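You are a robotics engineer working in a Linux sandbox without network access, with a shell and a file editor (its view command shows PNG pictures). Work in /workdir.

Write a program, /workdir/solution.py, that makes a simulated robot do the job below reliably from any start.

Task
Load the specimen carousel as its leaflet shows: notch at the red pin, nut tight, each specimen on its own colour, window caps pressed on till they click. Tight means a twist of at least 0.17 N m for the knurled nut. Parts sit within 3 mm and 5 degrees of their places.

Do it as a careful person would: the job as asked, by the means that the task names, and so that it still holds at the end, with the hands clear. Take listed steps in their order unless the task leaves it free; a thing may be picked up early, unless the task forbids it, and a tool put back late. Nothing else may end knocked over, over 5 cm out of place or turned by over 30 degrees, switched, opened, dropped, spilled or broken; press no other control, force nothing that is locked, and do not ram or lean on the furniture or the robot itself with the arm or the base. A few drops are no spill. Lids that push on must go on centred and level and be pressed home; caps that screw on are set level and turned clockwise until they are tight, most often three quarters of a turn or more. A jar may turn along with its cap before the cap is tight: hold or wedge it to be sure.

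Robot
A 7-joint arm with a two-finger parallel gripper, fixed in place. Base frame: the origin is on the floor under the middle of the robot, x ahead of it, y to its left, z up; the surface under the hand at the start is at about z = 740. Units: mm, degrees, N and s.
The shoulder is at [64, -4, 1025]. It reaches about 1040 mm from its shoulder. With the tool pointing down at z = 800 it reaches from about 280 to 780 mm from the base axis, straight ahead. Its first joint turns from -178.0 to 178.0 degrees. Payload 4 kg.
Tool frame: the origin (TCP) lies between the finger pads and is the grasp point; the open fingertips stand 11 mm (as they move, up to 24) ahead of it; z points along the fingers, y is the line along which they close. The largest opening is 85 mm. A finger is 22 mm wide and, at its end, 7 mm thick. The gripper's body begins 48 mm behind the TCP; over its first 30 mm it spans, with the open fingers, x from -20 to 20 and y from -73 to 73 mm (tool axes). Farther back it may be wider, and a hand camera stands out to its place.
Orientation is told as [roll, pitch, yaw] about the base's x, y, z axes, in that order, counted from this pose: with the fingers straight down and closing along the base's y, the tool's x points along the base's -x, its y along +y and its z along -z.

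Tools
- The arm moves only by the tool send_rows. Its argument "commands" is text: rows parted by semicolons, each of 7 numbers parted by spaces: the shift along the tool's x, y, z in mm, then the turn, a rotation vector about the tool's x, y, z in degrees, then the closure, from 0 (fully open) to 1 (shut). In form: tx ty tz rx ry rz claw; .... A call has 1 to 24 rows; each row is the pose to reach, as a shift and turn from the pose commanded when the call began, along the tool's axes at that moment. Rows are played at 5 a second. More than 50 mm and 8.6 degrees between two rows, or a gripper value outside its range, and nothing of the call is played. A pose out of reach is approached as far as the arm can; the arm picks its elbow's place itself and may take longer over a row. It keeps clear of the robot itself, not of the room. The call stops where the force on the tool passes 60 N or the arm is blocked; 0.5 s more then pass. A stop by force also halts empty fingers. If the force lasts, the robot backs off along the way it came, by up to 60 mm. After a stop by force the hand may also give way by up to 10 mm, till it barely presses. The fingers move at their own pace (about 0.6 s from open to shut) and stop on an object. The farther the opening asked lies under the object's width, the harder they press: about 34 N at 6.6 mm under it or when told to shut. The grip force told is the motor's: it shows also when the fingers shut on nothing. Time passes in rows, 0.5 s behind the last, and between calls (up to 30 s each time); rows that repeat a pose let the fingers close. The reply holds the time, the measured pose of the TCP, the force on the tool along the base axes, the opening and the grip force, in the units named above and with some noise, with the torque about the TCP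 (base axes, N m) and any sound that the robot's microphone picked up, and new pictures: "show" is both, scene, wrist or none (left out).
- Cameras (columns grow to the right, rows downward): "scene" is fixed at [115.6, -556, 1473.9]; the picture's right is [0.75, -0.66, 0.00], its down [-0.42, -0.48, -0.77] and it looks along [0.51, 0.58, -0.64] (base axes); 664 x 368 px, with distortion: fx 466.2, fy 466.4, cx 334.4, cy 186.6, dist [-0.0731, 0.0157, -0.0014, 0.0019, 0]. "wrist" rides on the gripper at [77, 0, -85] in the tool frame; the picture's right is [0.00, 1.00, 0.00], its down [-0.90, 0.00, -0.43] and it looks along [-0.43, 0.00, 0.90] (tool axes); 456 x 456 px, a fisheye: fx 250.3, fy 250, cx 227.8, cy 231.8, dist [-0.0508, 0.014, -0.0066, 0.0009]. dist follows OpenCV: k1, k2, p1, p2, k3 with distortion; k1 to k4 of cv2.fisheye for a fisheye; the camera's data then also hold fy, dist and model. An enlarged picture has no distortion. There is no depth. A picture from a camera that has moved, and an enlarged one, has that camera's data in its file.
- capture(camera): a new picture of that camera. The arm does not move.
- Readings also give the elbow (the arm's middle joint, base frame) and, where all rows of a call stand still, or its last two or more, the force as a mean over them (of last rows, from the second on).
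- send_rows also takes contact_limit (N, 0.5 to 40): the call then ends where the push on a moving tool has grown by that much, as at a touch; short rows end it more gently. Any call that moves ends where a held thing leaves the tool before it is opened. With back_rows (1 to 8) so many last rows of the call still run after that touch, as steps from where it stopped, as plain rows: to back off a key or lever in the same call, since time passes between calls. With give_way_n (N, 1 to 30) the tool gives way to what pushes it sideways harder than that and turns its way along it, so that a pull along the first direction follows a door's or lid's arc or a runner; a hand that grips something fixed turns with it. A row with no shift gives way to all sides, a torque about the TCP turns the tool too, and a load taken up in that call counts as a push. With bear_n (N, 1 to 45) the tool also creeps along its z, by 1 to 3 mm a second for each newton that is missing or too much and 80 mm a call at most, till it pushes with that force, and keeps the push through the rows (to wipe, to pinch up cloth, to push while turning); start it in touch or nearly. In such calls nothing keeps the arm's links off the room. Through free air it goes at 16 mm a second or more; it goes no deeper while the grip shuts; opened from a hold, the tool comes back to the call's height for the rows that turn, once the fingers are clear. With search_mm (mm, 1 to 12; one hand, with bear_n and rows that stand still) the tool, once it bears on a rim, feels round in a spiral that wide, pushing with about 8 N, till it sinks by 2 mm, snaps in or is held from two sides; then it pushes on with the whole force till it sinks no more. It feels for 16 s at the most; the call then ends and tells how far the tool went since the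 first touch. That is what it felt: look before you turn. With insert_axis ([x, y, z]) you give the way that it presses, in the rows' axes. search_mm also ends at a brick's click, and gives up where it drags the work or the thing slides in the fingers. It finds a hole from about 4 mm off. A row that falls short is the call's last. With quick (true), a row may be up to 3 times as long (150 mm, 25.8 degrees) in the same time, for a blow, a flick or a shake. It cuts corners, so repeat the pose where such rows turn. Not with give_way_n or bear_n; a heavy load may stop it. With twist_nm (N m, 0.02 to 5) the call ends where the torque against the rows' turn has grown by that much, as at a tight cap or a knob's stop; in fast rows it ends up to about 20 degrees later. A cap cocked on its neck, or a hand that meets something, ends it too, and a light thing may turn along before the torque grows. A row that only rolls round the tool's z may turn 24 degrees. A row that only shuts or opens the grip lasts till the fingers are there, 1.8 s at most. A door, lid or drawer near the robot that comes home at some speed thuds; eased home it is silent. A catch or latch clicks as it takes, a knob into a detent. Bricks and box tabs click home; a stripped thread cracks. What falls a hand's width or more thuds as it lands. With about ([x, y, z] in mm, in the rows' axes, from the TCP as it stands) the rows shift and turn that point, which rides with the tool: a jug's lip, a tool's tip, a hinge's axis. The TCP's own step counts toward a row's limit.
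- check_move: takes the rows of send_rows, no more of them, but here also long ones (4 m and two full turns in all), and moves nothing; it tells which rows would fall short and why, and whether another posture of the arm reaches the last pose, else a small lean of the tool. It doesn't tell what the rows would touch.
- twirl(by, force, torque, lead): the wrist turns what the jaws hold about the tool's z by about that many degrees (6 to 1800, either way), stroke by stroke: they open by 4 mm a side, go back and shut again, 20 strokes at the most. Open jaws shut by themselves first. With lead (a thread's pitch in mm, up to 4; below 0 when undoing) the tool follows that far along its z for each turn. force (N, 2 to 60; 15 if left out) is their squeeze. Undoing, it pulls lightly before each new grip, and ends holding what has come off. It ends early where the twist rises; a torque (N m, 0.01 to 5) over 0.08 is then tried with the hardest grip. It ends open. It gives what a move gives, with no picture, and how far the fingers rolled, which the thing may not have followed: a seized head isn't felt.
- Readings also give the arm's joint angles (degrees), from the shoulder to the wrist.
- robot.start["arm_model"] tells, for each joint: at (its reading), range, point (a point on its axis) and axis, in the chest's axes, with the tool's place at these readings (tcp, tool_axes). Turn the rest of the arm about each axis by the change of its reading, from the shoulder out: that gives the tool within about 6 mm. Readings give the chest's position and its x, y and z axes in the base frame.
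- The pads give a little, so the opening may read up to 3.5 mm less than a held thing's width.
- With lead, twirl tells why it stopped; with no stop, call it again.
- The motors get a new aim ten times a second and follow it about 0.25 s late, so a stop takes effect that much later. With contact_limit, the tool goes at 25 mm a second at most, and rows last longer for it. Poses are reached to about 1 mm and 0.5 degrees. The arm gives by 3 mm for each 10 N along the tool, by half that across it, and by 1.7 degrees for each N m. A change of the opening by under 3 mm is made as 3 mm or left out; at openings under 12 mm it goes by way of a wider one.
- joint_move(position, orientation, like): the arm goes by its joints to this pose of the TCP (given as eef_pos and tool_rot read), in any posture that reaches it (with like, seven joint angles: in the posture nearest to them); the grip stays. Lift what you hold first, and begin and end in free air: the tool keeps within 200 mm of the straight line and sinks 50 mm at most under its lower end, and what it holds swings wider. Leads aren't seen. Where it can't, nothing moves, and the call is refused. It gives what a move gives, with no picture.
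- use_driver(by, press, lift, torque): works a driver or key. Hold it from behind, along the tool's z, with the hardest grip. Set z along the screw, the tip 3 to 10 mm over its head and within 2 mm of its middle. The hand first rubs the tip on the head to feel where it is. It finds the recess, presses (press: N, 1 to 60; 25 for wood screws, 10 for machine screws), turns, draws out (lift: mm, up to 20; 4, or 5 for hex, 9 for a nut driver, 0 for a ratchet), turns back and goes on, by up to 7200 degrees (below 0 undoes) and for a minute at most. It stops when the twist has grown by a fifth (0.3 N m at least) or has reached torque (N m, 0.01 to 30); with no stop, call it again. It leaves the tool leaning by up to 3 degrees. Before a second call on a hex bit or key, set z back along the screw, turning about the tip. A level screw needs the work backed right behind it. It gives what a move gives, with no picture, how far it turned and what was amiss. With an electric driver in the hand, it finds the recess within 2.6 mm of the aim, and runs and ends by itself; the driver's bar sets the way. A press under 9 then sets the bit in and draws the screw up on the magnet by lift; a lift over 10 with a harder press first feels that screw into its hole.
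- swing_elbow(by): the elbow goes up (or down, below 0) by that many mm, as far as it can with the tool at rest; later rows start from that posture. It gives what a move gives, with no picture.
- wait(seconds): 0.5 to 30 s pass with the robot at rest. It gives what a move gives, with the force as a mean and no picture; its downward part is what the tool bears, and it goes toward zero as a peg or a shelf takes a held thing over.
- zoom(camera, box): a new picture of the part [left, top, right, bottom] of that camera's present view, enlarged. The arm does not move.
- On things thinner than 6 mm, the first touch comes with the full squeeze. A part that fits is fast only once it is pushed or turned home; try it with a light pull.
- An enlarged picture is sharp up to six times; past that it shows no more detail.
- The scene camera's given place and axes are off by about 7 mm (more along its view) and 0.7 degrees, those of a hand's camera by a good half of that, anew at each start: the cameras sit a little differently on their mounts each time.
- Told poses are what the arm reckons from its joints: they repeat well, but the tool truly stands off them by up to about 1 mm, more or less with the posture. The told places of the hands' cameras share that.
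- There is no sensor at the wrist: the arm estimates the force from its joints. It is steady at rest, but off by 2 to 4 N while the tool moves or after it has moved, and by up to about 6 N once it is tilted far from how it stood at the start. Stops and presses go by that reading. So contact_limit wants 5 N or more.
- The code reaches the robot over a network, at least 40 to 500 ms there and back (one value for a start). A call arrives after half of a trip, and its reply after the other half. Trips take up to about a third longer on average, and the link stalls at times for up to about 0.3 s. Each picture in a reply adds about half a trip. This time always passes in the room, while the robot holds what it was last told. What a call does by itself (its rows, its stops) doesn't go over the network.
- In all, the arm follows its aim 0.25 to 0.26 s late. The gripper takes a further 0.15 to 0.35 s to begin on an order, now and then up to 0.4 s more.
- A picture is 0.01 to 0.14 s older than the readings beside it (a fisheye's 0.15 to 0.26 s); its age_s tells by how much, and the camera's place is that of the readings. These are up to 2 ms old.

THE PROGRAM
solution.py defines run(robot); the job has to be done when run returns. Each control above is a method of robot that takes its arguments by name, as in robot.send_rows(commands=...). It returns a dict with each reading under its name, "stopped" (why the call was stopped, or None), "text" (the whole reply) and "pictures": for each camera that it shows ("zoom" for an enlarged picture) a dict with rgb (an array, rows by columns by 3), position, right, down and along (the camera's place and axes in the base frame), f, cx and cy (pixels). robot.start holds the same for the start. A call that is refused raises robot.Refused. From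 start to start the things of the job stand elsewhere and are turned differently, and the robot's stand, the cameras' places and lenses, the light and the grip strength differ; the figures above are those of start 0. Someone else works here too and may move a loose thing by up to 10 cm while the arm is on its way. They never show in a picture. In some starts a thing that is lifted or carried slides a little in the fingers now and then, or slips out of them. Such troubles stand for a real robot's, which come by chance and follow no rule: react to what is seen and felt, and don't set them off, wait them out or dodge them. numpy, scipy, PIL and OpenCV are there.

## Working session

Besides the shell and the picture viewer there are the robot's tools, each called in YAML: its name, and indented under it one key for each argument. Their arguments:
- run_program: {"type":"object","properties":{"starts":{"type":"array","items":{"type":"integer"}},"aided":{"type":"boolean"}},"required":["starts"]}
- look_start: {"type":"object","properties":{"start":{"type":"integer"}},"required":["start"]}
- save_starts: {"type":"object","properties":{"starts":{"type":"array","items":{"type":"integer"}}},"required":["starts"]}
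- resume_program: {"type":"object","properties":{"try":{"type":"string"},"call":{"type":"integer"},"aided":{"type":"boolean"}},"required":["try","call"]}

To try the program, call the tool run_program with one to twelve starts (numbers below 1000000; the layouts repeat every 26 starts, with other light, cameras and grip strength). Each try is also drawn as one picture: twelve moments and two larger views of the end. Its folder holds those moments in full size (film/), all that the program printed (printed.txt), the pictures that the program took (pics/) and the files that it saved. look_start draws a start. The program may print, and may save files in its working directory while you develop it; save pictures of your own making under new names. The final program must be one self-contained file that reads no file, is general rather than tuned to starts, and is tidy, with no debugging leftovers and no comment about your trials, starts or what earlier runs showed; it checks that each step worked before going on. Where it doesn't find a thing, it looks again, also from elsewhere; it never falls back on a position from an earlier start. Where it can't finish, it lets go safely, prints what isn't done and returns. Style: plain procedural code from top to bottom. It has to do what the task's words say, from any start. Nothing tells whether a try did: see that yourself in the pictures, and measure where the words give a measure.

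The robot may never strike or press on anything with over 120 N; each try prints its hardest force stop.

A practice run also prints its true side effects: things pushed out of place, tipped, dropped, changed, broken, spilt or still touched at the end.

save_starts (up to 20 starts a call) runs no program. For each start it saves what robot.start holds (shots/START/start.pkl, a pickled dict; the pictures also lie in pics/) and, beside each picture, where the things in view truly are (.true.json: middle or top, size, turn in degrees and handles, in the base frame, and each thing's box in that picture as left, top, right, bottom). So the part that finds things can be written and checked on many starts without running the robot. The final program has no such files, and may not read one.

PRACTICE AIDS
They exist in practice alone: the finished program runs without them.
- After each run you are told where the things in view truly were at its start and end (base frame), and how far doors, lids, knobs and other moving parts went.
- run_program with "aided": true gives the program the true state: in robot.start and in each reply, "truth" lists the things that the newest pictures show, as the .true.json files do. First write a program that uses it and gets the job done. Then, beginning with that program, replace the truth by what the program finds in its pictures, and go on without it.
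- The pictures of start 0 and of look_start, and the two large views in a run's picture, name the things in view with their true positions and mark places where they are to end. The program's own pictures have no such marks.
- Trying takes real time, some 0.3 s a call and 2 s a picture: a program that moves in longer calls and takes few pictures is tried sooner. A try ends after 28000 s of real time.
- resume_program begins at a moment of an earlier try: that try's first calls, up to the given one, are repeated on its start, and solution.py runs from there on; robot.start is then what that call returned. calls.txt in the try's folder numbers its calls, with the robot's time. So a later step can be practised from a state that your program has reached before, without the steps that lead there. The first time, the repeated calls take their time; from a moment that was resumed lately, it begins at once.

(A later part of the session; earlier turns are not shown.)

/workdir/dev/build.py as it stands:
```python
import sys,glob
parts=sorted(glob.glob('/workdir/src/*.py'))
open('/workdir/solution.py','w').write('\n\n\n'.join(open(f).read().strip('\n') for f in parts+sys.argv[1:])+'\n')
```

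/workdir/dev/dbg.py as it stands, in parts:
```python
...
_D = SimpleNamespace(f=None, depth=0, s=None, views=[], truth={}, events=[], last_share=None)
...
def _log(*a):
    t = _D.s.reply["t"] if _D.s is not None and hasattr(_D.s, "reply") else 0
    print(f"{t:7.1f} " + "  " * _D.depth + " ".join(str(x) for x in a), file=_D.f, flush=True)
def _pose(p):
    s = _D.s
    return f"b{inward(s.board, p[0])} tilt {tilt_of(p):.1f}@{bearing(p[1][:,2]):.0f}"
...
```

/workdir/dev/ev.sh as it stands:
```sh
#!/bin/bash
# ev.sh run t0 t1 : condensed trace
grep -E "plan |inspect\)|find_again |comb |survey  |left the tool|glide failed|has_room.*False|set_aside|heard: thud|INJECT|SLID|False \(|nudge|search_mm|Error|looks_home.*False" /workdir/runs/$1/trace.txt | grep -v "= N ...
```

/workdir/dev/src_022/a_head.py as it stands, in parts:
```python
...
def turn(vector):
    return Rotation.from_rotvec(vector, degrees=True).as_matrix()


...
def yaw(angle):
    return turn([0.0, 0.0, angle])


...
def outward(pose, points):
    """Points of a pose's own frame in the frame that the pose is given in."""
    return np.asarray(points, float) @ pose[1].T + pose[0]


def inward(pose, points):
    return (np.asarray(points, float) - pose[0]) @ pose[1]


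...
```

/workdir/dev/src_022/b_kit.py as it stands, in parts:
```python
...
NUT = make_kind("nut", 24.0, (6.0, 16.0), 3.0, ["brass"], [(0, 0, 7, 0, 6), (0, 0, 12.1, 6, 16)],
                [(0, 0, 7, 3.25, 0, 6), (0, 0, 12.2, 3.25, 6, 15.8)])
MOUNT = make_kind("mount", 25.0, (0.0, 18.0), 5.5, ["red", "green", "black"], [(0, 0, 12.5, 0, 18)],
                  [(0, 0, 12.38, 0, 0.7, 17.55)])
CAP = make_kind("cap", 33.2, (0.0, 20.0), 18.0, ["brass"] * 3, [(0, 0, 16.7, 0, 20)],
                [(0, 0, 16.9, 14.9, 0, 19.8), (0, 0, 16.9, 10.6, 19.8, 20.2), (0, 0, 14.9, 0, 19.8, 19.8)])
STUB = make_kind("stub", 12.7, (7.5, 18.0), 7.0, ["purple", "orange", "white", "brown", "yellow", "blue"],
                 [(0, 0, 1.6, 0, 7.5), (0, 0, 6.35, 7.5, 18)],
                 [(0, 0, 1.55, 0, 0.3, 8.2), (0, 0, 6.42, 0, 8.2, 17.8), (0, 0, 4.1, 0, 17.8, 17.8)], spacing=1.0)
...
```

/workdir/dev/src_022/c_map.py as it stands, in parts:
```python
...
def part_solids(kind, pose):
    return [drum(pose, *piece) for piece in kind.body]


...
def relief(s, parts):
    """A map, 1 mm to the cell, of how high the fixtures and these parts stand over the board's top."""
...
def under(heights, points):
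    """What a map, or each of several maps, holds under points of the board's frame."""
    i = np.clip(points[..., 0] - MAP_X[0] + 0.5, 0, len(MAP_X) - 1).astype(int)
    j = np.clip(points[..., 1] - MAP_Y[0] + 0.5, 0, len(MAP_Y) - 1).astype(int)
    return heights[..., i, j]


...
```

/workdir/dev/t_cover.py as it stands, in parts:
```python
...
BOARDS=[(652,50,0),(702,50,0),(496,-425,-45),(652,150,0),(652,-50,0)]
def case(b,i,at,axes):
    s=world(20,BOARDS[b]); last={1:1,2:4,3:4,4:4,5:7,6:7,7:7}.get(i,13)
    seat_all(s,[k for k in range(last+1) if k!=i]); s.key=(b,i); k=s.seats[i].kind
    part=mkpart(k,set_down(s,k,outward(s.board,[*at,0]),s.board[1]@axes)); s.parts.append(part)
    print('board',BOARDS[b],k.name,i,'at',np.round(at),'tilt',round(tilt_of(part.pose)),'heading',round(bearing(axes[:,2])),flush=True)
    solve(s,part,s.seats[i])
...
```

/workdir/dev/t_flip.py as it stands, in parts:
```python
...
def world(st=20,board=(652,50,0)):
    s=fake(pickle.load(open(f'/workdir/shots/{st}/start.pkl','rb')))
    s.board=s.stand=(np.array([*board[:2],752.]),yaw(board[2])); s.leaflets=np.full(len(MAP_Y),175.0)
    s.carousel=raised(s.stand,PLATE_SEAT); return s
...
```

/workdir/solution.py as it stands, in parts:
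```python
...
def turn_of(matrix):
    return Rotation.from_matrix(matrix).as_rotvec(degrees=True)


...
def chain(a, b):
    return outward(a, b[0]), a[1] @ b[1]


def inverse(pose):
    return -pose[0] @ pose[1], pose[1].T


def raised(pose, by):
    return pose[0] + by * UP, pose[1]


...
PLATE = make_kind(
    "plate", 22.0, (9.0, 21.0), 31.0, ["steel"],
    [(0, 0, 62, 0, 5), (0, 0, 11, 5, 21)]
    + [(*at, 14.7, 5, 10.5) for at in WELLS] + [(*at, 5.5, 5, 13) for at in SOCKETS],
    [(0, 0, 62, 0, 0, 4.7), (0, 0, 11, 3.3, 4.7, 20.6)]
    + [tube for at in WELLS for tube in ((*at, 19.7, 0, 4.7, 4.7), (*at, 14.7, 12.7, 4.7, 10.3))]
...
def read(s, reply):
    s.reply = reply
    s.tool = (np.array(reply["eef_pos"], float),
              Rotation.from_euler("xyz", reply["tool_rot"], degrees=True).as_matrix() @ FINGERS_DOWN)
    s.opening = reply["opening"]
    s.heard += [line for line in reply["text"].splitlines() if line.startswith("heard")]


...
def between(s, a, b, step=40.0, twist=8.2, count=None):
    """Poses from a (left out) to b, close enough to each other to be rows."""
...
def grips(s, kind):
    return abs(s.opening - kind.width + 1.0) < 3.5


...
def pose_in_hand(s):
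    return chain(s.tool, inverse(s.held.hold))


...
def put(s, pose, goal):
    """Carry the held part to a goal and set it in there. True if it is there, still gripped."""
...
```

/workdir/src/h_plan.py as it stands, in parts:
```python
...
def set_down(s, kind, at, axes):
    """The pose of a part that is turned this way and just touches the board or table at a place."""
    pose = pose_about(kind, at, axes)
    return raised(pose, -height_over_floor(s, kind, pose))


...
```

```bash
cd /workdir; dev/ev.sh 025_start20 560 1470; echo; dev/ev.sh 025_start23 980 1470
```

```text
 565.2 #174 send_rows {'bear_n': 14, 'search_mm': 4, 'insert_axis': [-0.0, -0.0052, 1.0]} p [672.0, 85.2, 820.6] F [-11.6, -3.2, 9.2] open 24.4 q [7, 54, -3, 62, 4, 64, -3] the tool went since the first touch: 
 583.6 = False (insert) 
 591.7 #181 send_rows {'bear_n': 14, 'search_mm': 4, 'insert_axis': [-0.0035, -0.0017, 1.0]} p [671.9, 85.1, 820.4] F [-5.6, -3.0, 6.3] open 24.4 q [6, 54, -3, 64, 3, 63, -3] the tool went since the first touch
 620.7 plan 2.8 goal(final=True entry=5.5 drop=0.0 b[ 19.5 -33.7 33. ] tilt 0.0@159) pitch 0 inhand [ 0. 0. 23.6] j [ 28. 45. 0. 95. 0. 40. -28.] [ 1. 53. 0. 66. 0. 61. -6.]
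 654.2 plan 2.7 goal(final=True entry=5.5 drop=0.0 b[-40.6 0.5 33. ] tilt 0.0@143) pitch 0 inhand [ 0. 0. 23.6] j [25. 50. 0. 79. 0. 51. 0.] [ 5. 46. 0. 81. 0. 53. 0.]
 671.5 hold shift [-0.27, 0.47, -0.44] turn [0.3 3.9 0. ] share 0.92 err[-1.3 -0.6 0.6] ttilt 0 SLID
 687.0 plan 2.2 goal(final=True entry=18.0 drop=0.0 b[19.2 35.4 33. ] tilt 0.0@145) pitch 0 inhand [ 2.5 -0. 22. ] j [-3. 64. 0. 48. -0. 68. -2.] [ 8. 54. 0. 64. 0. 62. -73.]
 700.0 #228 send_rows {} p [695.8, 34.4, 856.0] F [1.3, 0.8, -1.6] open 0.0 q [5, 54, 6, 56, -5, 70, -39] stopped in row 7: the held thing left the tool
 702.4 glide failed #228 ([670.3 85.7 847.4] lean 0) ([695.8 34.4 856. ] lean 0) [5.2, 53.8, 5.7, 56.2, -5.1, 70.0, -38.7] stopped in row 7: the held thing left the tool
 702.4 = False (put) 
 702.4 find_again <cap brass 0.07 b[ 45.6 -15.2 71.6] tilt 0.3@-129 err[-51.5 67.2 71.6] ttilt 180> False
 710.0 survey
 752.0 = <cap brass 0.15 b[ 96.5 -83.1 20. ] tilt 180.0@136 err[-0.6 -0.8 -0. ] ttilt 180> (inspect) 
 752.0 plan 1.6 goal(final=True entry=18.0 drop=0.0 b[ 19.5 -33.9 33. ] tilt 0.0@145) pitch 0 inhand [ 0. 0. 22.] j [-13. 65. 0. 45. 0. 70. -2.] [ 1. 53. 0. 66. 0. 61. 69.]
 765.2 #259 send_rows {} p [705.2, -93.2, 825.7] F [1.8, -0.5, -1.1] open 0.0 q [-13, 59, -13, 52, 12, 70, 16] stopped in row 6: the held thing left the tool
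 767.1 glide failed #259 ([671.5 14.7 847.7] lean 0) ([705.2 -93.2 825.7] lean 0) [-13.3, 58.9, -13.4, 52.5, 12.4, 69.5, 15.8] stopped in row 6: the held thing left the tool
 767.1 = False (put) 
 767.1 find_again <cap brass 0.04 b[ 53.4 -141.8 41. ] tilt 0.3@122 err[-11.9 33.7 41. ] ttilt 0> False
 774.4 survey
 804.2 = <cap brass 0.05 b[ 64.4 -176.1 -0. ] tilt 0.0@-20 err[-1. -0.7 -0. ] ttilt 0> (inspect) 
 804.2 plan 1.6 goal(final=True entry=18.0 drop=0.0 b[ 19.5 -33.9 33. ] tilt 0.0@145) pitch 0 inhand [ 0. 0. 22.] j [-11. 64. 0. 48. -0. 68. 1.] [ 1. 53. 0. 66. 0. 61. 69.]
 843.3 glide failed #296 ([674.4 15.8 873.1] lean 0) ([671.7 14. 852.5] lean 0) [0.9, 50.6, -0.8, 63.7, 1.0, 65.5, -61.6] None
 852.0 plan 27.0 goal(final=False entry=0.0 drop=0 b[-212. -9.5 4.7] tilt 90.0@107) pitch 135 inhand [-2.5 0. 22. ] j [ 5. 53. 0. 101. -49. -24. 28.] [-22. 54. 0. 99. -38. 64. -23.]
 900.0 find_again <cap brass 0.15 b[-212. -9.5 4.7] tilt 90.0@107 err[ 2. 1. -0.3] ttilt 90> True
 920.5 = <cap brass 0.05 b[-215.1 -11.8 4.7] tilt 90.0@108 err[-1.2 -1.3 -0.3] ttilt 90> (inspect) 
 920.5 plan 10.5 goal(final=True entry=18.0 drop=0.0 b[19.3 35.5 33. ] tilt 0.0@156) pitch 30 inhand [-0. 0. 24.] j [-23. 75. 0. 24. -2. 80. -63.] [ 23. 55. 0. 70. 35. 62. -112.]
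 962.0 #339 send_rows {} p [671.7, 85.2, 848.5] F [0.6, 0.8, -0.6] open 22.4 q [-8, 57, -37, 61, 32, 71, 34] stopped in row 4: the held thing left the tool
 963.5 glide failed #339 ([671.7 84.8 873.1] lean 0) ([671.7 85.2 848.5] lean 0) [-7.8, 57.1, -37.4, 61.3, 32.5, 71.0, 33.5] stopped in row 4: the held thing left the tool
 972.9 plan 13.6 goal(final=False entry=0.0 drop=0 b[ 20. 200. 0.] tilt 0.0@-48) pitch 60 inhand [-5. 0. 21.] j [ 33. 42. 0. 119. 50. 39. 30.] [ 24. 58. 0. 118. -4. -57. 0.]
 1008.9 hold shift [0.92, 0.7, 0.77] turn [0.1 2.5 0.2] share 0.66 err[ 0.1 0.6 -6.2] ttilt 1 SLID
 1017.2 find_again <cap brass 0.05 b[ 20. 200. 0.] tilt 0.0@-48 err[-0.6 0.5 0. ] ttilt 0> True
 1033.7 = <cap brass 0.05 b[ 19.3 198.2 -0. ] tilt 0.0@33 err[-1.3 -1.3 -0. ] ttilt 0> (inspect) 
 1033.7 plan 1.5 goal(final=True entry=18.0 drop=0.0 b[-40.5 0.5 32.9] tilt 0.0@128) pitch 0 inhand [ 0. 0. 22.] j [22. 62. 0. 52. 0. 66. -2.] [ 5. 46. 0. 81. 0. 53. 45.]
 1069.0 #380 send_rows {} p [611.5, 49.2, 850.1] F [1.6, 0.5, -1.8] open 22.0 q [4, 44, -2, 79, 1, 57, -6] stopped in row 4: the held thing left the tool
 1070.4 glide failed #380 ([610.9 49.5 873.1] lean 1) ([611.5 49.2 850.1] lean 0) [4.1, 43.5, -1.5, 79.4, 1.3, 57.0, -5.9] stopped in row 4: the held thing left the tool
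 1079.5 plan 4.1 goal(final=True entry=7.0 drop=0.0 b[ 41.1 -10.5 34. ] tilt 0.0@136) pitch 0 inhand [ 0. 0. 22.] j [-25. 47. 0. 87. 0. 46. -0.] [ 3. 56. 0. 59. 0. 65. 32.]
 1114.8 plan 4.7 goal(final=True entry=7.0 drop=0.0 b[-12.8 46.9 34.1] tilt 0.0@147) pitch 0 inhand [ 0. 0. 23.] j [-12. 46. 0. 89. 0. 45. 2.] [ 9. 50. 0. 72. 0. 58. -9.]
 1150.9 plan 4.2 goal(final=True entry=7.0 drop=0.0 b[-34.6 34.1 34. ] tilt 0.0@150) pitch 0 inhand [ 0. 0. 22.] j [12. 65. 0. 44. 0. 71. -2.] [ 8. 47. 0. 79. 0. 55. 52.]
 1184.9 plan 4.2 goal(final=True entry=7.0 drop=0.0 b[-34.7 -33.7 34. ] tilt 0.0@157) pitch 0 inhand [ 0. 0. 22.] j [-22. 41. 0. 103. -0. 35. 2.] [ 2. 46. 0. 80. 0. 54. -56.]
 1219.2 plan 7.0 goal(final=True entry=7.0 drop=0.0 b[-12.5 -45.5 34.1] tilt 0.0@148) pitch 10 inhand [ 0. 0. 21.] j [ 6. 73. 0. 30. 0. 67. -0.] [ 0. 43. 0. 89. 0. 38. -0.]
 1252.5 plan 66.6 goal(final=False entry=0.0 drop=11 b[-212.3 -8.6 5.4] tilt 90.0@107) pitch 120 inhand [-10. -0. 22.] j [-53. 73. 0. 63. -36. 95. 152.] [-15. 46. 0. 107. -34. 49. -30.]
 1303.3 hold shift [-0.0, 0.11, 2.17] turn [ 0.1 -0. 0.3] share 0.90 err[-1.6 0.4 -0.5] ttilt 90 SLID
 1311.1 find_again <stub white 0.22 b[-212.3 -8.6 -5.6] tilt 90.0@107 err[-3. 16. 0.3] ttilt 90> True
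 1331.6 = <stub purple 0.09 b[-209.8 -25.1 -5.7] tilt 90.0@114 err[-1.4 -0.9 0.3] ttilt 90> (inspect) 
 1331.6 plan 40.3 goal(final=False entry=4.0 drop=3 b[ -20. -175. 4.] tilt 0.0@0) pitch 45 inhand [ 5. 0. 23.] j [ 41. 50. 0. 120. 64. 49. 12.] [-11. 47. 0. 126. -5. -38. 1.]
 1391.1 #506 send_rows {'bear_n': 14, 'search_mm': 4, 'insert_axis': [-0.7108, 0.0, 0.7034]} p [611.9, -120.4, 776.4] F [2.2, 1.7, 1.1] open 12.3 q [26, 63, 54, 128, 31, -54, -60] the tool went since the first 
 1397.9 find_again <stub purple 0.09 b[ -20. -175. 1.] tilt 0.0@0 err[-0.4 -0.4 -0. ] ttilt 0> True
 1407.9 = <stub purple 0.22 b[ -20.9 -175.1 0. ] tilt 0.0@172 err[-1.3 -0.6 -1. ] ttilt 0> (inspect) 
 1407.9 plan 10.9 goal(final=True entry=7.0 drop=0.0 b[41.1 11.7 34. ] tilt 0.0@152) pitch 0 inhand [ 0. 0. 23.] j [-13. 52. 0. 74. -0. 54. 2.] [ 5. 56. 0. 58. 0. 66. -65.]

 1000.2 find_again <stub white 0.16 b[-213.4 -8.9 -5.6] tilt 90.0@100 err[-2.8 17.6 0.3] ttilt 90> True
 1019.4 = <stub purple 0.10 b[-210.4 -25.6 -5.7] tilt 90.0@102 err[-0.1 0.9 0.3] ttilt 90> (inspect) 
 1019.4 plan 40.2 goal(final=False entry=4.0 drop=3 b[ -20. -175. 4.] tilt 0.0@0) pitch 45 inhand [ 5. -0. 23.] j [ 33. 51. 0. 117. 59. 51. 15.] [-18. 47. 0. 123. 4. -36. -1.]
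 1064.6 #390 send_rows {} p [597.4, -153.1, 809.0] F [0.4, -2.0, -0.2] open 0.0 q [24, 55, 57, 127, 42, -44, -52] stopped in row 21: the held thing left the tool
 1069.7 glide failed #390 ([ 612.6 -168.1 797.4] lean 45) ([ 597.4 -153.1 809. ] lean 43) [24.4, 55.1, 56.7, 127.0, 42.5, -44.5, -52.3] stopped in row 21: the held thing left the tool
 1069.7 = False (put) 
 1069.7 find_again <stub purple 0.10 b[ -36.8 -162.3 31. ] tilt 10.7@65 err[ -9.8 -36.1 30.8] ttilt 110> False
 1079.2 survey
 1118.7 = <stub purple 0.10 b[ -25. -115.9 12.4] tilt 110.9@-96 err[0.4 0.4 0.2] ttilt 110> (inspect) 
 1118.7 plan 52.9 goal(final=False entry=0.0 drop=0 b[ 28.5 202.8 6.3] tilt 90.0@-162) pitch 90 inhand [-5. 0. 22.] j [-24. 54. 0. 75. -25. 57. 122.] [18. 60. 0. 57. -0. 63. -0.]
 1171.6 find_again <stub purple 0.10 b[ 28.5 202.8 6.3] tilt 90.0@-162 err[-0.8 0.7 0.4] ttilt 90> True
 1191.4 = <stub purple 0.10 b[ 29.2 202.2 6.3] tilt 90.0@-163 err[-0.2 0.3 0.3] ttilt 90> (inspect) 
 1191.4 plan 34.0 goal(final=False entry=7.0 drop=0 b[ -90. -175. 1.] tilt 0.0@0) pitch 30 inhand [-7.5 -0. 22. ] j [ 19. 58. 0. 122. -3. -60. 0.] [-11. 69. 0. 45. 13. 94. 24.]
 1246.4 find_again <stub purple 0.10 b[ -90. -175. 1.] tilt 0.0@0 err[ 0.3 1.7 -0. ] ttilt 0> True
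 1252.5 = <stub purple 0.14 b[ -91. -174.9 0. ] tilt 0.0@64 err[-0.7 1.8 -1. ] ttilt 0> (inspect) 
 1252.5 plan 10.9 goal(final=True entry=7.0 drop=0.0 b[41.8 9. 34. ] tilt 0.0@178) pitch 0 inhand [ 0. 0. 23.] j [-19. 46. 0. 88. 0. 46. -1.] [ 1. 56. 0. 59. 0. 66. -62.]
 1282.6 plan 55.1 goal(final=False entry=0.0 drop=4 b[-213.4 -8.9 -1.6] tilt 90.0@100) pitch 120 inhand [-5. -0. 22.] j [ -8. 59. 0. 72. 8. 19. -13.] [-21. 45. 0. 109. -35. 48. 150.]
 1318.8 find_again <stub blue 0.12 b[-213.4 -8.9 -5.6] tilt 90.0@100 err[-0.8 1.6 0.3] ttilt 90> True
 1342.2 = <stub blue 0.11 b[-213.5 -9.5 -5.7] tilt 90.0@98 err[-0.6 1. 0.3] ttilt 90> (inspect) 
 1342.2 plan 27.0 goal(final=False entry=0.0 drop=0 b[ 28.5 202.8 6.3] tilt 90.0@-162) pitch 90 inhand [ 0. 0. 21.] j [ 1. 36. 0. 120. -0. 24. -82.] [18. 60. 0. 58. 0. 62. -0.]
 1375.7 find_again <stub blue 0.11 b[ 28.5 202.8 6.3] tilt 90.0@-162 err[-0.8 -0.3 0.4] ttilt 90> True
 1390.8 = <stub blue 0.11 b[ 28.8 203.7 6.3] tilt 90.0@-162 err[-0.6 0.6 0.3] ttilt 90> (inspect) 
 1390.8 plan 19.9 goal(final=True entry=7.0 drop=0.0 b[-13. -47.8 34. ] tilt 0.0@166) pitch 30 inhand [-7.5 -0. 22. ] j [ 19. 58. 0. 122. -1. -60. 0.] [-22. 52. 0. 78. -35. 59. -63.]
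```

```bash
cd /workdir && awk '$1>=520 && $1<=690' runs/025_start20/trace.txt | sed -e 's/  */ /g' | cut -c1-330
```

```text
 521.3 confirm <nut brass 0.05 b[-0.1 0.5 56.1] tilt 0.0@-35 err[-0.1 -1. 7.1] ttilt 0> seat(nut brass)
 523.9 #156 joint_move p [451.9, 49.0, 1040.1] F [2.0, 0.7, -1.3] open 29.2 q [7, 6, -2, 102, 2, 62, -10] 
 526.2 withdraw -> None 
 542.4 match 398 0.96 b[-0. 0.6 49.4] tilt 0.9@-101 [v158 v160 v163]
 542.4 match 398 0.64 b[ 0. 0.3 71.6] tilt 178.9@94 [v158 v160 v163]
 542.4 looks_home seat(nut brass) [v158 v160 v163] -> True 
 542.4 carousel shift [0.84, 0.08, 0.13] yaw -0.19 at [ 0.5 0.6 28.1] share 7102 0.94
 542.4 = True (confirm) 
 542.4 = None (carry) 
 542.4 plan 2.7 goal(final=True entry=5.5 drop=0.0 b[20.1 35.2 33.1] tilt 0.0@7) pitch 0 inhand [ 0. 0. 23.6] j [30. 54. 0. 71. 0. 55. -0.] [ 8. 54. 0. 64. -0. 62. -3.]
 542.4 carry <mount red 0.22 b[-76.3 254.2 -0. ] tilt 0.0@43 err[-0.7 -2.1 0. ] ttilt 0> seat(mount red) ([ 0. 0. 32.6] lean 0) ([672.2 83.7 785.1] lean 180) goal(final=True entry=5.5 drop=0.0 b[20.1 35.2 33.1] tilt 0.0@7)
 542.4 pick <mount red 0.22 b[-76.3 254.2 -0. ] tilt 0.0@43 err[-0.7 -2.1 0. ] ttilt 0> ([ 0. 0. 32.6] lean 0)
 548.7 match 122 0.98 b[-76. 254.6 -0. ] tilt 0.0@46 [v165]
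 548.7 #166 send_rows {'contact_limit': 10} p [576.9, 303.4, 796.8] F [1.1, -0.8, 0.0] open 34.5 q [26, 54, -8, 70, 8, 57, -5] 
 551.1 #167 send_rows {'contact_limit': 8} p [576.5, 303.1, 784.5] F [0.1, 0.9, -0.6] open 34.5 q [26, 54, -8, 70, 8, 56, -6] 
 556.2 = True (pick) 
 556.2 put ([672.2 83.7 785.1] lean 180) goal(final=True entry=5.5 drop=0.0 b[20.1 35.2 33.1] tilt 0.0@7)
 560.3 measure_hold 
 560.3 = [v171 False] (measure_hold) 
 560.3 hold shift [1.14, 0.35, 0.01] turn [-0. -0. -0.] share 0.75 err[ 0.3 -1.4 2.9] ttilt 0 
 560.3 carousel shift [-0.66, 0.06, -0.15] yaw -0.02 at [-0.1 0.7 28. ] share 849 0.92
 560.3 has_room ([670.2 84. 817.7] lean 0) -> True 
 560.3 insert ([671.6 83.8 785. ] lean 180) goal(final=True entry=5.5 drop=0.0 b[20.1 35.2 33.1] tilt 0.0@7)
 562.4 #173 send_rows {'contact_limit': 7} p [671.2, 84.5, 820.5] F [-0.1, 1.1, 0.5] open 24.4 q [7, 54, -3, 64, 3, 62, -5] stopped in row 8: touch
 565.2 #174 send_rows {'bear_n': 14, 'search_mm': 4, 'insert_axis': [-0.0, -0.0052, 1.0]} p [672.0, 85.2, 820.6] F [-11.6, -3.2, 9.2] open 24.4 q [7, 54, -3, 62, 4, 64, -3] the tool went since the first touch: [0.9, 0.8, 0.1]
 583.6 = False (insert) 
 587.0 measure_hold 
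 587.0 = [v178 False] (measure_hold) 
 587.0 hold shift [0.64, 0.31, 0.01] turn [ 0. -0. -0.] share 0.73 err[ 0.4 -1. 2.6] ttilt 0 
 587.0 carousel shift [0.55, 0.09, -0.01] yaw 0.18 at [ 0.4 0.8 28. ] share 835 0.91
 587.0 has_room ([670. 84.4 817.7] lean 0) -> True 
 587.0 insert ([672. 83.9 785. ] lean 180) goal(final=True entry=5.5 drop=0.0 b[20.1 35.2 33.1] tilt 0.0@7)
 589.1 #180 send_rows {'contact_limit': 7} p [671.0, 84.6, 820.3] F [2.4, -0.2, 0.9] open 24.4 q [6, 53, -3, 64, 3, 62, -5] stopped in row 8: touch
 591.7 #181 send_rows {'bear_n': 14, 'search_mm': 4, 'insert_axis': [-0.0035, -0.0017, 1.0]} p [671.9, 85.1, 820.4] F [-5.6, -3.0, 6.3] open 24.4 q [6, 54, -3, 64, 3, 63, -3] the tool went since the first touch: [1.0, 0.3, 0.0]
 610.2 = True (insert) 
 610.2 = True (put) 
 613.7 confirm <mount red 0.22 b[20.1 35.2 33.1] tilt 0.0@7 err[-0.8 -1.3 0.1] ttilt 0> seat(mount red)
 620.7 match 185 0.95 b[19.7 35.8 32.7] tilt 0.3@130 [v186 v188]
 620.7 looks_home seat(mount red) [v186 v188] -> True 
 620.7 carousel shift [-0.57, 0.07, 0.07] yaw 0.20 at [-0.1 0.9 28. ] share 2072 0.91
 620.7 = True (confirm) 
 620.7 = None (carry) 
 620.7 plan 2.8 goal(final=True entry=5.5 drop=0.0 b[ 19.5 -33.7 33. ] tilt 0.0@159) pitch 0 inhand [ 0. 0. 23.6] j [ 28. 45. 0. 95. 0. 40. -28.] [ 1. 53. 0. 66. 0. 61. -6.]
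 620.7 carry <mount green 0.07 b[-151.1 183.2 -12. ] tilt 0.0@135 err[-0.7 -1.9 0. ] ttilt 0> seat(mount green) ([ 0. 0. 32.6] lean 0) ([671.4 14.8 785. ] lean 180) goal(final=True entry=5.5 drop=0.0 b[ 19.5 -33.7 33. ] tilt 0.0@159)
 620.7 pick <mount green 0.07 b[-151.1 183.2 -12. ] tilt 0.0@135 err[-0.7 -1.9 0. ] ttilt 0> ([ 0. 0. 32.6] lean 0)
 625.4 match 109 0.88 b[-151. 183.5 -12. ] tilt 0.0@135 [v190]
 625.4 #191 send_rows {'contact_limit': 10} p [502.0, 233.0, 784.5] F [0.6, 0.6, 2.1] open 34.5 q [26, 44, -2, 94, 1, 42, -28] 
 627.8 #192 send_rows {'contact_limit': 8} p [500.9, 232.4, 773.1] F [1.0, 0.8, 0.7] open 34.5 q [27, 45, -1, 96, 1, 40, -29] 
 633.1 = True (pick) 
 633.1 put ([671.4 14.8 785. ] lean 180) goal(final=True entry=5.5 drop=0.0 b[ 19.5 -33.7 33. ] tilt 0.0@159)
 638.2 measure_hold 
 638.2 = [v196 False] (measure_hold) 
 638.2 hold shift [-0.24, 0.8, 0.01] turn [-0. -0. -0.] share 0.95 err[-1.3 -1.4 -0.2] ttilt 1 
 638.2 carousel shift [0.0, -0.12, -0.04] yaw 0.21 at [-0.1 0.7 28. ] share 786 0.92
 638.2 has_room ([671.3 15.5 818.1] lean 0) -> True 
 638.2 insert ([671.5 14.7 785. ] lean 180) goal(final=True entry=5.5 drop=0.0 b[ 19.5 -33.7 33. ] tilt 0.0@159)
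 640.3 #198 send_rows {'contact_limit': 7} p [671.4, 15.6, 818.1] F [0.3, 0.6, 3.6] open 24.8 q [1, 53, -1, 66, 1, 61, -6] 
 643.8 = True (insert) 
 643.8 = True (put) 
 647.2 confirm <mount green 0.07 b[ 19.5 -33.7 33. ] tilt 0.0@159 err[-1.6 -1.2 0. ] ttilt 0> seat(mount green)
 654.2 match 184 0.96 b[ 19.5 -33.7 32.6] tilt 0.4@59 [v203 v205]
 654.2 looks_home seat(mount green) [v203 v205] -> True 
 654.2 carousel shift [0.09, -0.02, 0.01] yaw -0.10 at [-0.1 0.7 28. ] share 2073 0.94
 654.2 = True (confirm) 
 654.2 = None (carry) 
 654.2 plan 2.7 goal(final=True entry=5.5 drop=0.0 b[-40.6 0.5 33. ] tilt 0.0@143) pitch 0 inhand [ 0. 0. 23.6] j [25. 50. 0. 79. 0. 51. 0.] [ 5. 46. 0. 81. 0. 53. 0.]
 654.2 carry <mount black 0.11 b[-76.4 188.9 -0. ] tilt 0.0@81 err[-1. -2.4 -0. ] ttilt 0> seat(mount black) ([ 0. 0. 32.6] lean 0) ([611.4 49.1 785. ] lean 180) goal(final=True entry=5.5 drop=0.0 b[-40.6 0.5 33. ] tilt 0.0@143)
 654.2 pick <mount black 0.11 b[-76.4 188.9 -0. ] tilt 0.0@81 err[-1. -2.4 -0. ] ttilt 0> ([ 0. 0. 32.6] lean 0)
 660.5 match 114 0.91 b[-76. 189.7 -0. ] tilt 0.0@77 [v207]
 660.5 #208 send_rows {'contact_limit': 10} p [576.4, 238.0, 796.8] F [1.5, 1.5, 0.0] open 33.5 q [20, 50, -8, 78, 7, 53, -5] 
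 662.9 #209 send_rows {'contact_limit': 8} p [576.1, 238.5, 784.6] F [-0.4, 2.2, 0.5] open 33.5 q [21, 51, -7, 79, 8, 51, -5] 
 668.0 = True (pick) 
 668.0 put ([611.4 49.1 785. ] lean 180) goal(final=True entry=5.5 drop=0.0 b[-40.6 0.5 33. ] tilt 0.0@143)
 671.5 measure_hold 
 671.5 = [v213 True] (measure_hold) 
 671.5 hold shift [-0.27, 0.47, -0.44] turn [0.3 3.9 0. ] share 0.92 err[-1.3 -0.6 0.6] ttilt 0 SLID
 671.5 carousel shift [-0.29, -0.05, -0.01] yaw 0.01 at [-0.3 0.7 28. ] share 614 0.94
 671.5 has_room ([612.6 49.8 817.2] lean 4) -> True 
 671.5 insert ([611.1 49.1 785. ] lean 180) goal(final=True entry=5.5 drop=0.0 b[-40.6 0.5 33. ] tilt 0.0@143)
 673.6 #215 send_rows {'contact_limit': 7} p [613.1, 50.1, 818.3] F [0.4, 1.4, 0.8] open 24.8 q [3, 49, -4, 75, 4, 60, -3] stopped in row 8: touch
 676.3 = True (insert) 
 676.3 = True (put) 
 679.4 confirm <mount black 0.11 b[-40.6 0.5 33. ] tilt 0.0@143 err[-1.6 -0.9 0. ] ttilt 0> seat(mount black)
 687.0 match 173 0.92 b[-40.5 0.5 32.7] tilt 0.2@-23 [v219 v221]
 687.0 looks_home seat(mount black) [v219 v221] -> True 
 687.0 carousel shift [0.19, -0.04, 0.04] yaw -0.02 at [-0.2 0.6 28. ] share 1623 0.93
 687.0 = True (confirm) 
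 687.0 = None (carry) 
 687.0 plan 2.2 goal(final=True entry=18.0 drop=0.0 b[19.2 35.4 33. ] tilt 0.0@145) pitch 0 inhand [ 2.5 -0. 22. ] j [-3. 64. 0. 48. -0. 68. -2.] [ 8. 54. 0. 64. 0. 62. -73.]
 687.0 carry <cap brass 0.07 b[ 78.8 -78.8 -0. ] tilt 0.0@-3 err[-1.4 -1.4 -0. ] ttilt 0> seat(cap brass) ([-2.5 0.2 32. ] lean 0) ([671.2 83.9 785. ] lean 180) goal(final=True entry=18.0 drop=0.0 b[19.2 35.4 33. ] tilt 0.0@145)
 687.0 pick <cap brass 0.07 b[ 78.8 -78.8 -0. ] tilt 0.0@-3 err[-1.4 -1.4 -0. ] ttilt 0> ([-2.5 0.2 32. ] lean 0)
```

```bash
cd /workdir && cat >> dev/t_cover.py <<'E'
if sys.argv[1]=='b':
    rng=np.random.default_rng(int(sys.argv[2])); b=int(sys.argv[3])
    for n in range(int(sys.argv[4])):
        i=int(rng.choice([8,8,12,1,2,5])); k={1:NUT,2:MOUNT,5:CAP}.get(i,STUB)
        s=world(20,BOARDS[b]); s.parts=[]; s.seats=[]; H=relief(s,[])
        while True:
            at=rng.uniform([-260,-400],[172,400]) if rng.random()<0.5 else rng.uniform([-110,-130],[172,130])
            axes=yaw(rng.uniform(0,360))@turn([0,rng.choice([0,90,90,180]),0])
            pose=set_down(s,k,outward(s.board,[*at,0]),s.board[1]@axes)
            P=inward(s.board,np.vstack(part_solids(k,pose)+[outward(pose,k.filling)]))
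            if (P[:,2]-under(H,P)).min()>-0.3 and np.hypot(*at)>50: break
        case(b,i,at,axes)
E
export OMP_NUM_THREADS=1 OPENBLAS_NUM_THREADS=1
(python dev/t_cover.py b 1 0 110 > /tmp/cov0.txt 2>&1 &); (python dev/t_cover.py b 2 1 110 > /tmp/cov1.txt 2>&1 &); sleep 570; grep -c ^board /tmp/cov0.txt /tmp/cov1.txt; grep -h -B3 -E "FAILED|LOOPS|CLEARING|Error" /tmp/cov0.txt /tmp/cov1.txt | grep -E "^board|FAILED|LOOPS|CLEARING|Error" | cut -c1-150
```

```text
/tmp/cov0.txt:110
/tmp/cov1.txt:110
board (652, 50, 0) nut 1 at [94. 11.] tilt 90 heading 100
     CLEARING NO PLAN 120.0 15.3
     FAILED, drag True
board (652, 50, 0) nut 1 at [154. 363.] tilt 90 heading -73
     CLEARING NO PLAN 120.0 2.4
     FAILED, drag True
board (652, 50, 0) stub 12 at [-65. -58.] tilt 90 heading 151
     CLEARING NO PLAN 120.0 10.4
     FAILED, drag True
board (652, 50, 0) nut 1 at [-109.  -88.] tilt 0 heading 0
board (652, 50, 0) stub 12 at [ 156. -189.] tilt 90 heading -103
     CLEARING NO PLAN 120.0 3.0
     FAILED, drag True
board (652, 50, 0) stub 8 at [162. 128.] tilt 90 heading 15
     CLEARING NO PLAN 120.0 14.8
     FAILED, drag True
board (652, 50, 0) nut 1 at [-44.  59.] tilt 90 heading 174
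     CLEARING NO PLAN 120.0 2.8
     FAILED, drag True
board (652, 50, 0) stub 8 at [ 153. -110.] tilt 90 heading 104
     CLEARING NO PLAN 120.0 2.5
     FAILED, drag True
board (702, 50, 0) stub 8 at [-59. 255.] tilt 0 heading 0
board (702, 50, 0) cap 5 at [-57.  71.] tilt 90 heading -134
     CLEARING NO PLAN 120.0 12.7
     FAILED, drag True
board (702, 50, 0) nut 1 at [ 160. -124.] tilt 90 heading -118
     CLEARING NO PLAN 120.0 9.0
     FAILED, drag True
board (702, 50, 0) stub 8 at [-59. -52.] tilt 180 heading 20
     CLEARING 12.4 tilt 180 pitch 180 across  7.5 depth  1.0 lean  0/ 0 strain 0.3/0.0 park [-212.   -9.    6.] 180 drop 0 15.8
board (702, 50, 0) stub 8 at [ 92. -12.] tilt 90 heading 102
     CLEARING NO PLAN 120.0 2.7
     FAILED, drag True
board (702, 50, 0) stub 12 at [-37. -59.] tilt 90 heading 171
     CLEARING NO PLAN 120.0 10.6
     FAILED, drag True
board (702, 50, 0) cap 5 at [-77. 166.] tilt 0 heading 0
board (702, 50, 0) stub 8 at [ -5. -78.] tilt 90 heading -174
     CLEARING NO PLAN 120.0 3.0
     FAILED, drag True
board (702, 50, 0) stub 8 at [111.  -4.] tilt 180 heading -53
     CLEARING 11.3 tilt 180 pitch 155 across -7.5 depth -0.0 lean 25/25 strain 0.0/0.0 park [ 28. 203.  18.] 180 drop 0 5.2
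board (702, 50, 0) cap 5 at [100.   9.] tilt 180 heading 21
     CLEARING  4.0 tilt 180 pitch 155 across -2.5 depth  2.0 lean 25/25 strain 0.0/0.0 park [ 29. 204.  20.] 180 drop 0 7.2
```

```bash
cd /workdir && cat > dev/inject2.py <<'E'

# ---- practice only: open the fingers at a random moment of a carry, on the move, to exercise the recovery
_play = play
_I = SimpleNamespace(rng=None, count=0)
def play(s, poses, **options):
    if _I.rng is None: _I.rng = np.random.default_rng(int(abs(s.robot.start["pictures"]["wrist"]["rgb"].sum())))
    if s.held and s.claw == 1.0 and not options and len(poses) > 2 and grips(s, s.held.kind) and _I.count < 6:
        rows = [row for a, b in zip([s.aim] + poses, poses) for row in between(s, a, b, 48.0, 8.4)]
        if len(rows) > 3 and _I.rng.random() < min(0.3, 0.016 * len(rows)) * (0.4 if s.held.kind is PLATE else 1):
            _I.count += 1
            k = int(_I.rng.integers(len(rows)))
            if k > 10 and not _play(s, rows[:k - 10]): return False
            batch = (rows + rows[-1:] * 4)[max(0, k - 10):k + 4]
            wide = 1 - (s.held.kind.width + 8) / 85
            text = [" ".join(f"{v:.3f}" for v in [*shift, *turn_of(axes), 1.0 if i < len(batch) - 5 else wide]) for i, (shift, axes) in enumerate(chain(inverse(s.aim), p) for p in batch)]
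            read(s, s.robot.send_rows(commands="; ".join(text))); s.aim = s.tool
            _log("INJECT", _pose(pose_in_hand(s))); _D.events.append(f"{s.reply['t']:.0f}:INJECT({s.held.kind.name})")
            s.claw = wide; _play(s, [raised(s.aim, 8), raised(s.aim, 16)]); s.claw = 1.0; _play(s, [s.aim] * 2); s.aim = s.tool
            return False
    return _play(s, poses, **options)
_log0 = _run
def _run(robot):
    _I.rng = None; _I.count = 0
    _log0(robot)
    _D.events = [e for e in _D.events if not any(w in e for w in ("find_again", "row 4: left", ":put(", "row "))]
E
python dev/build.py dev/dbg.py dev/inject2.py
```

```text
(no output)
```

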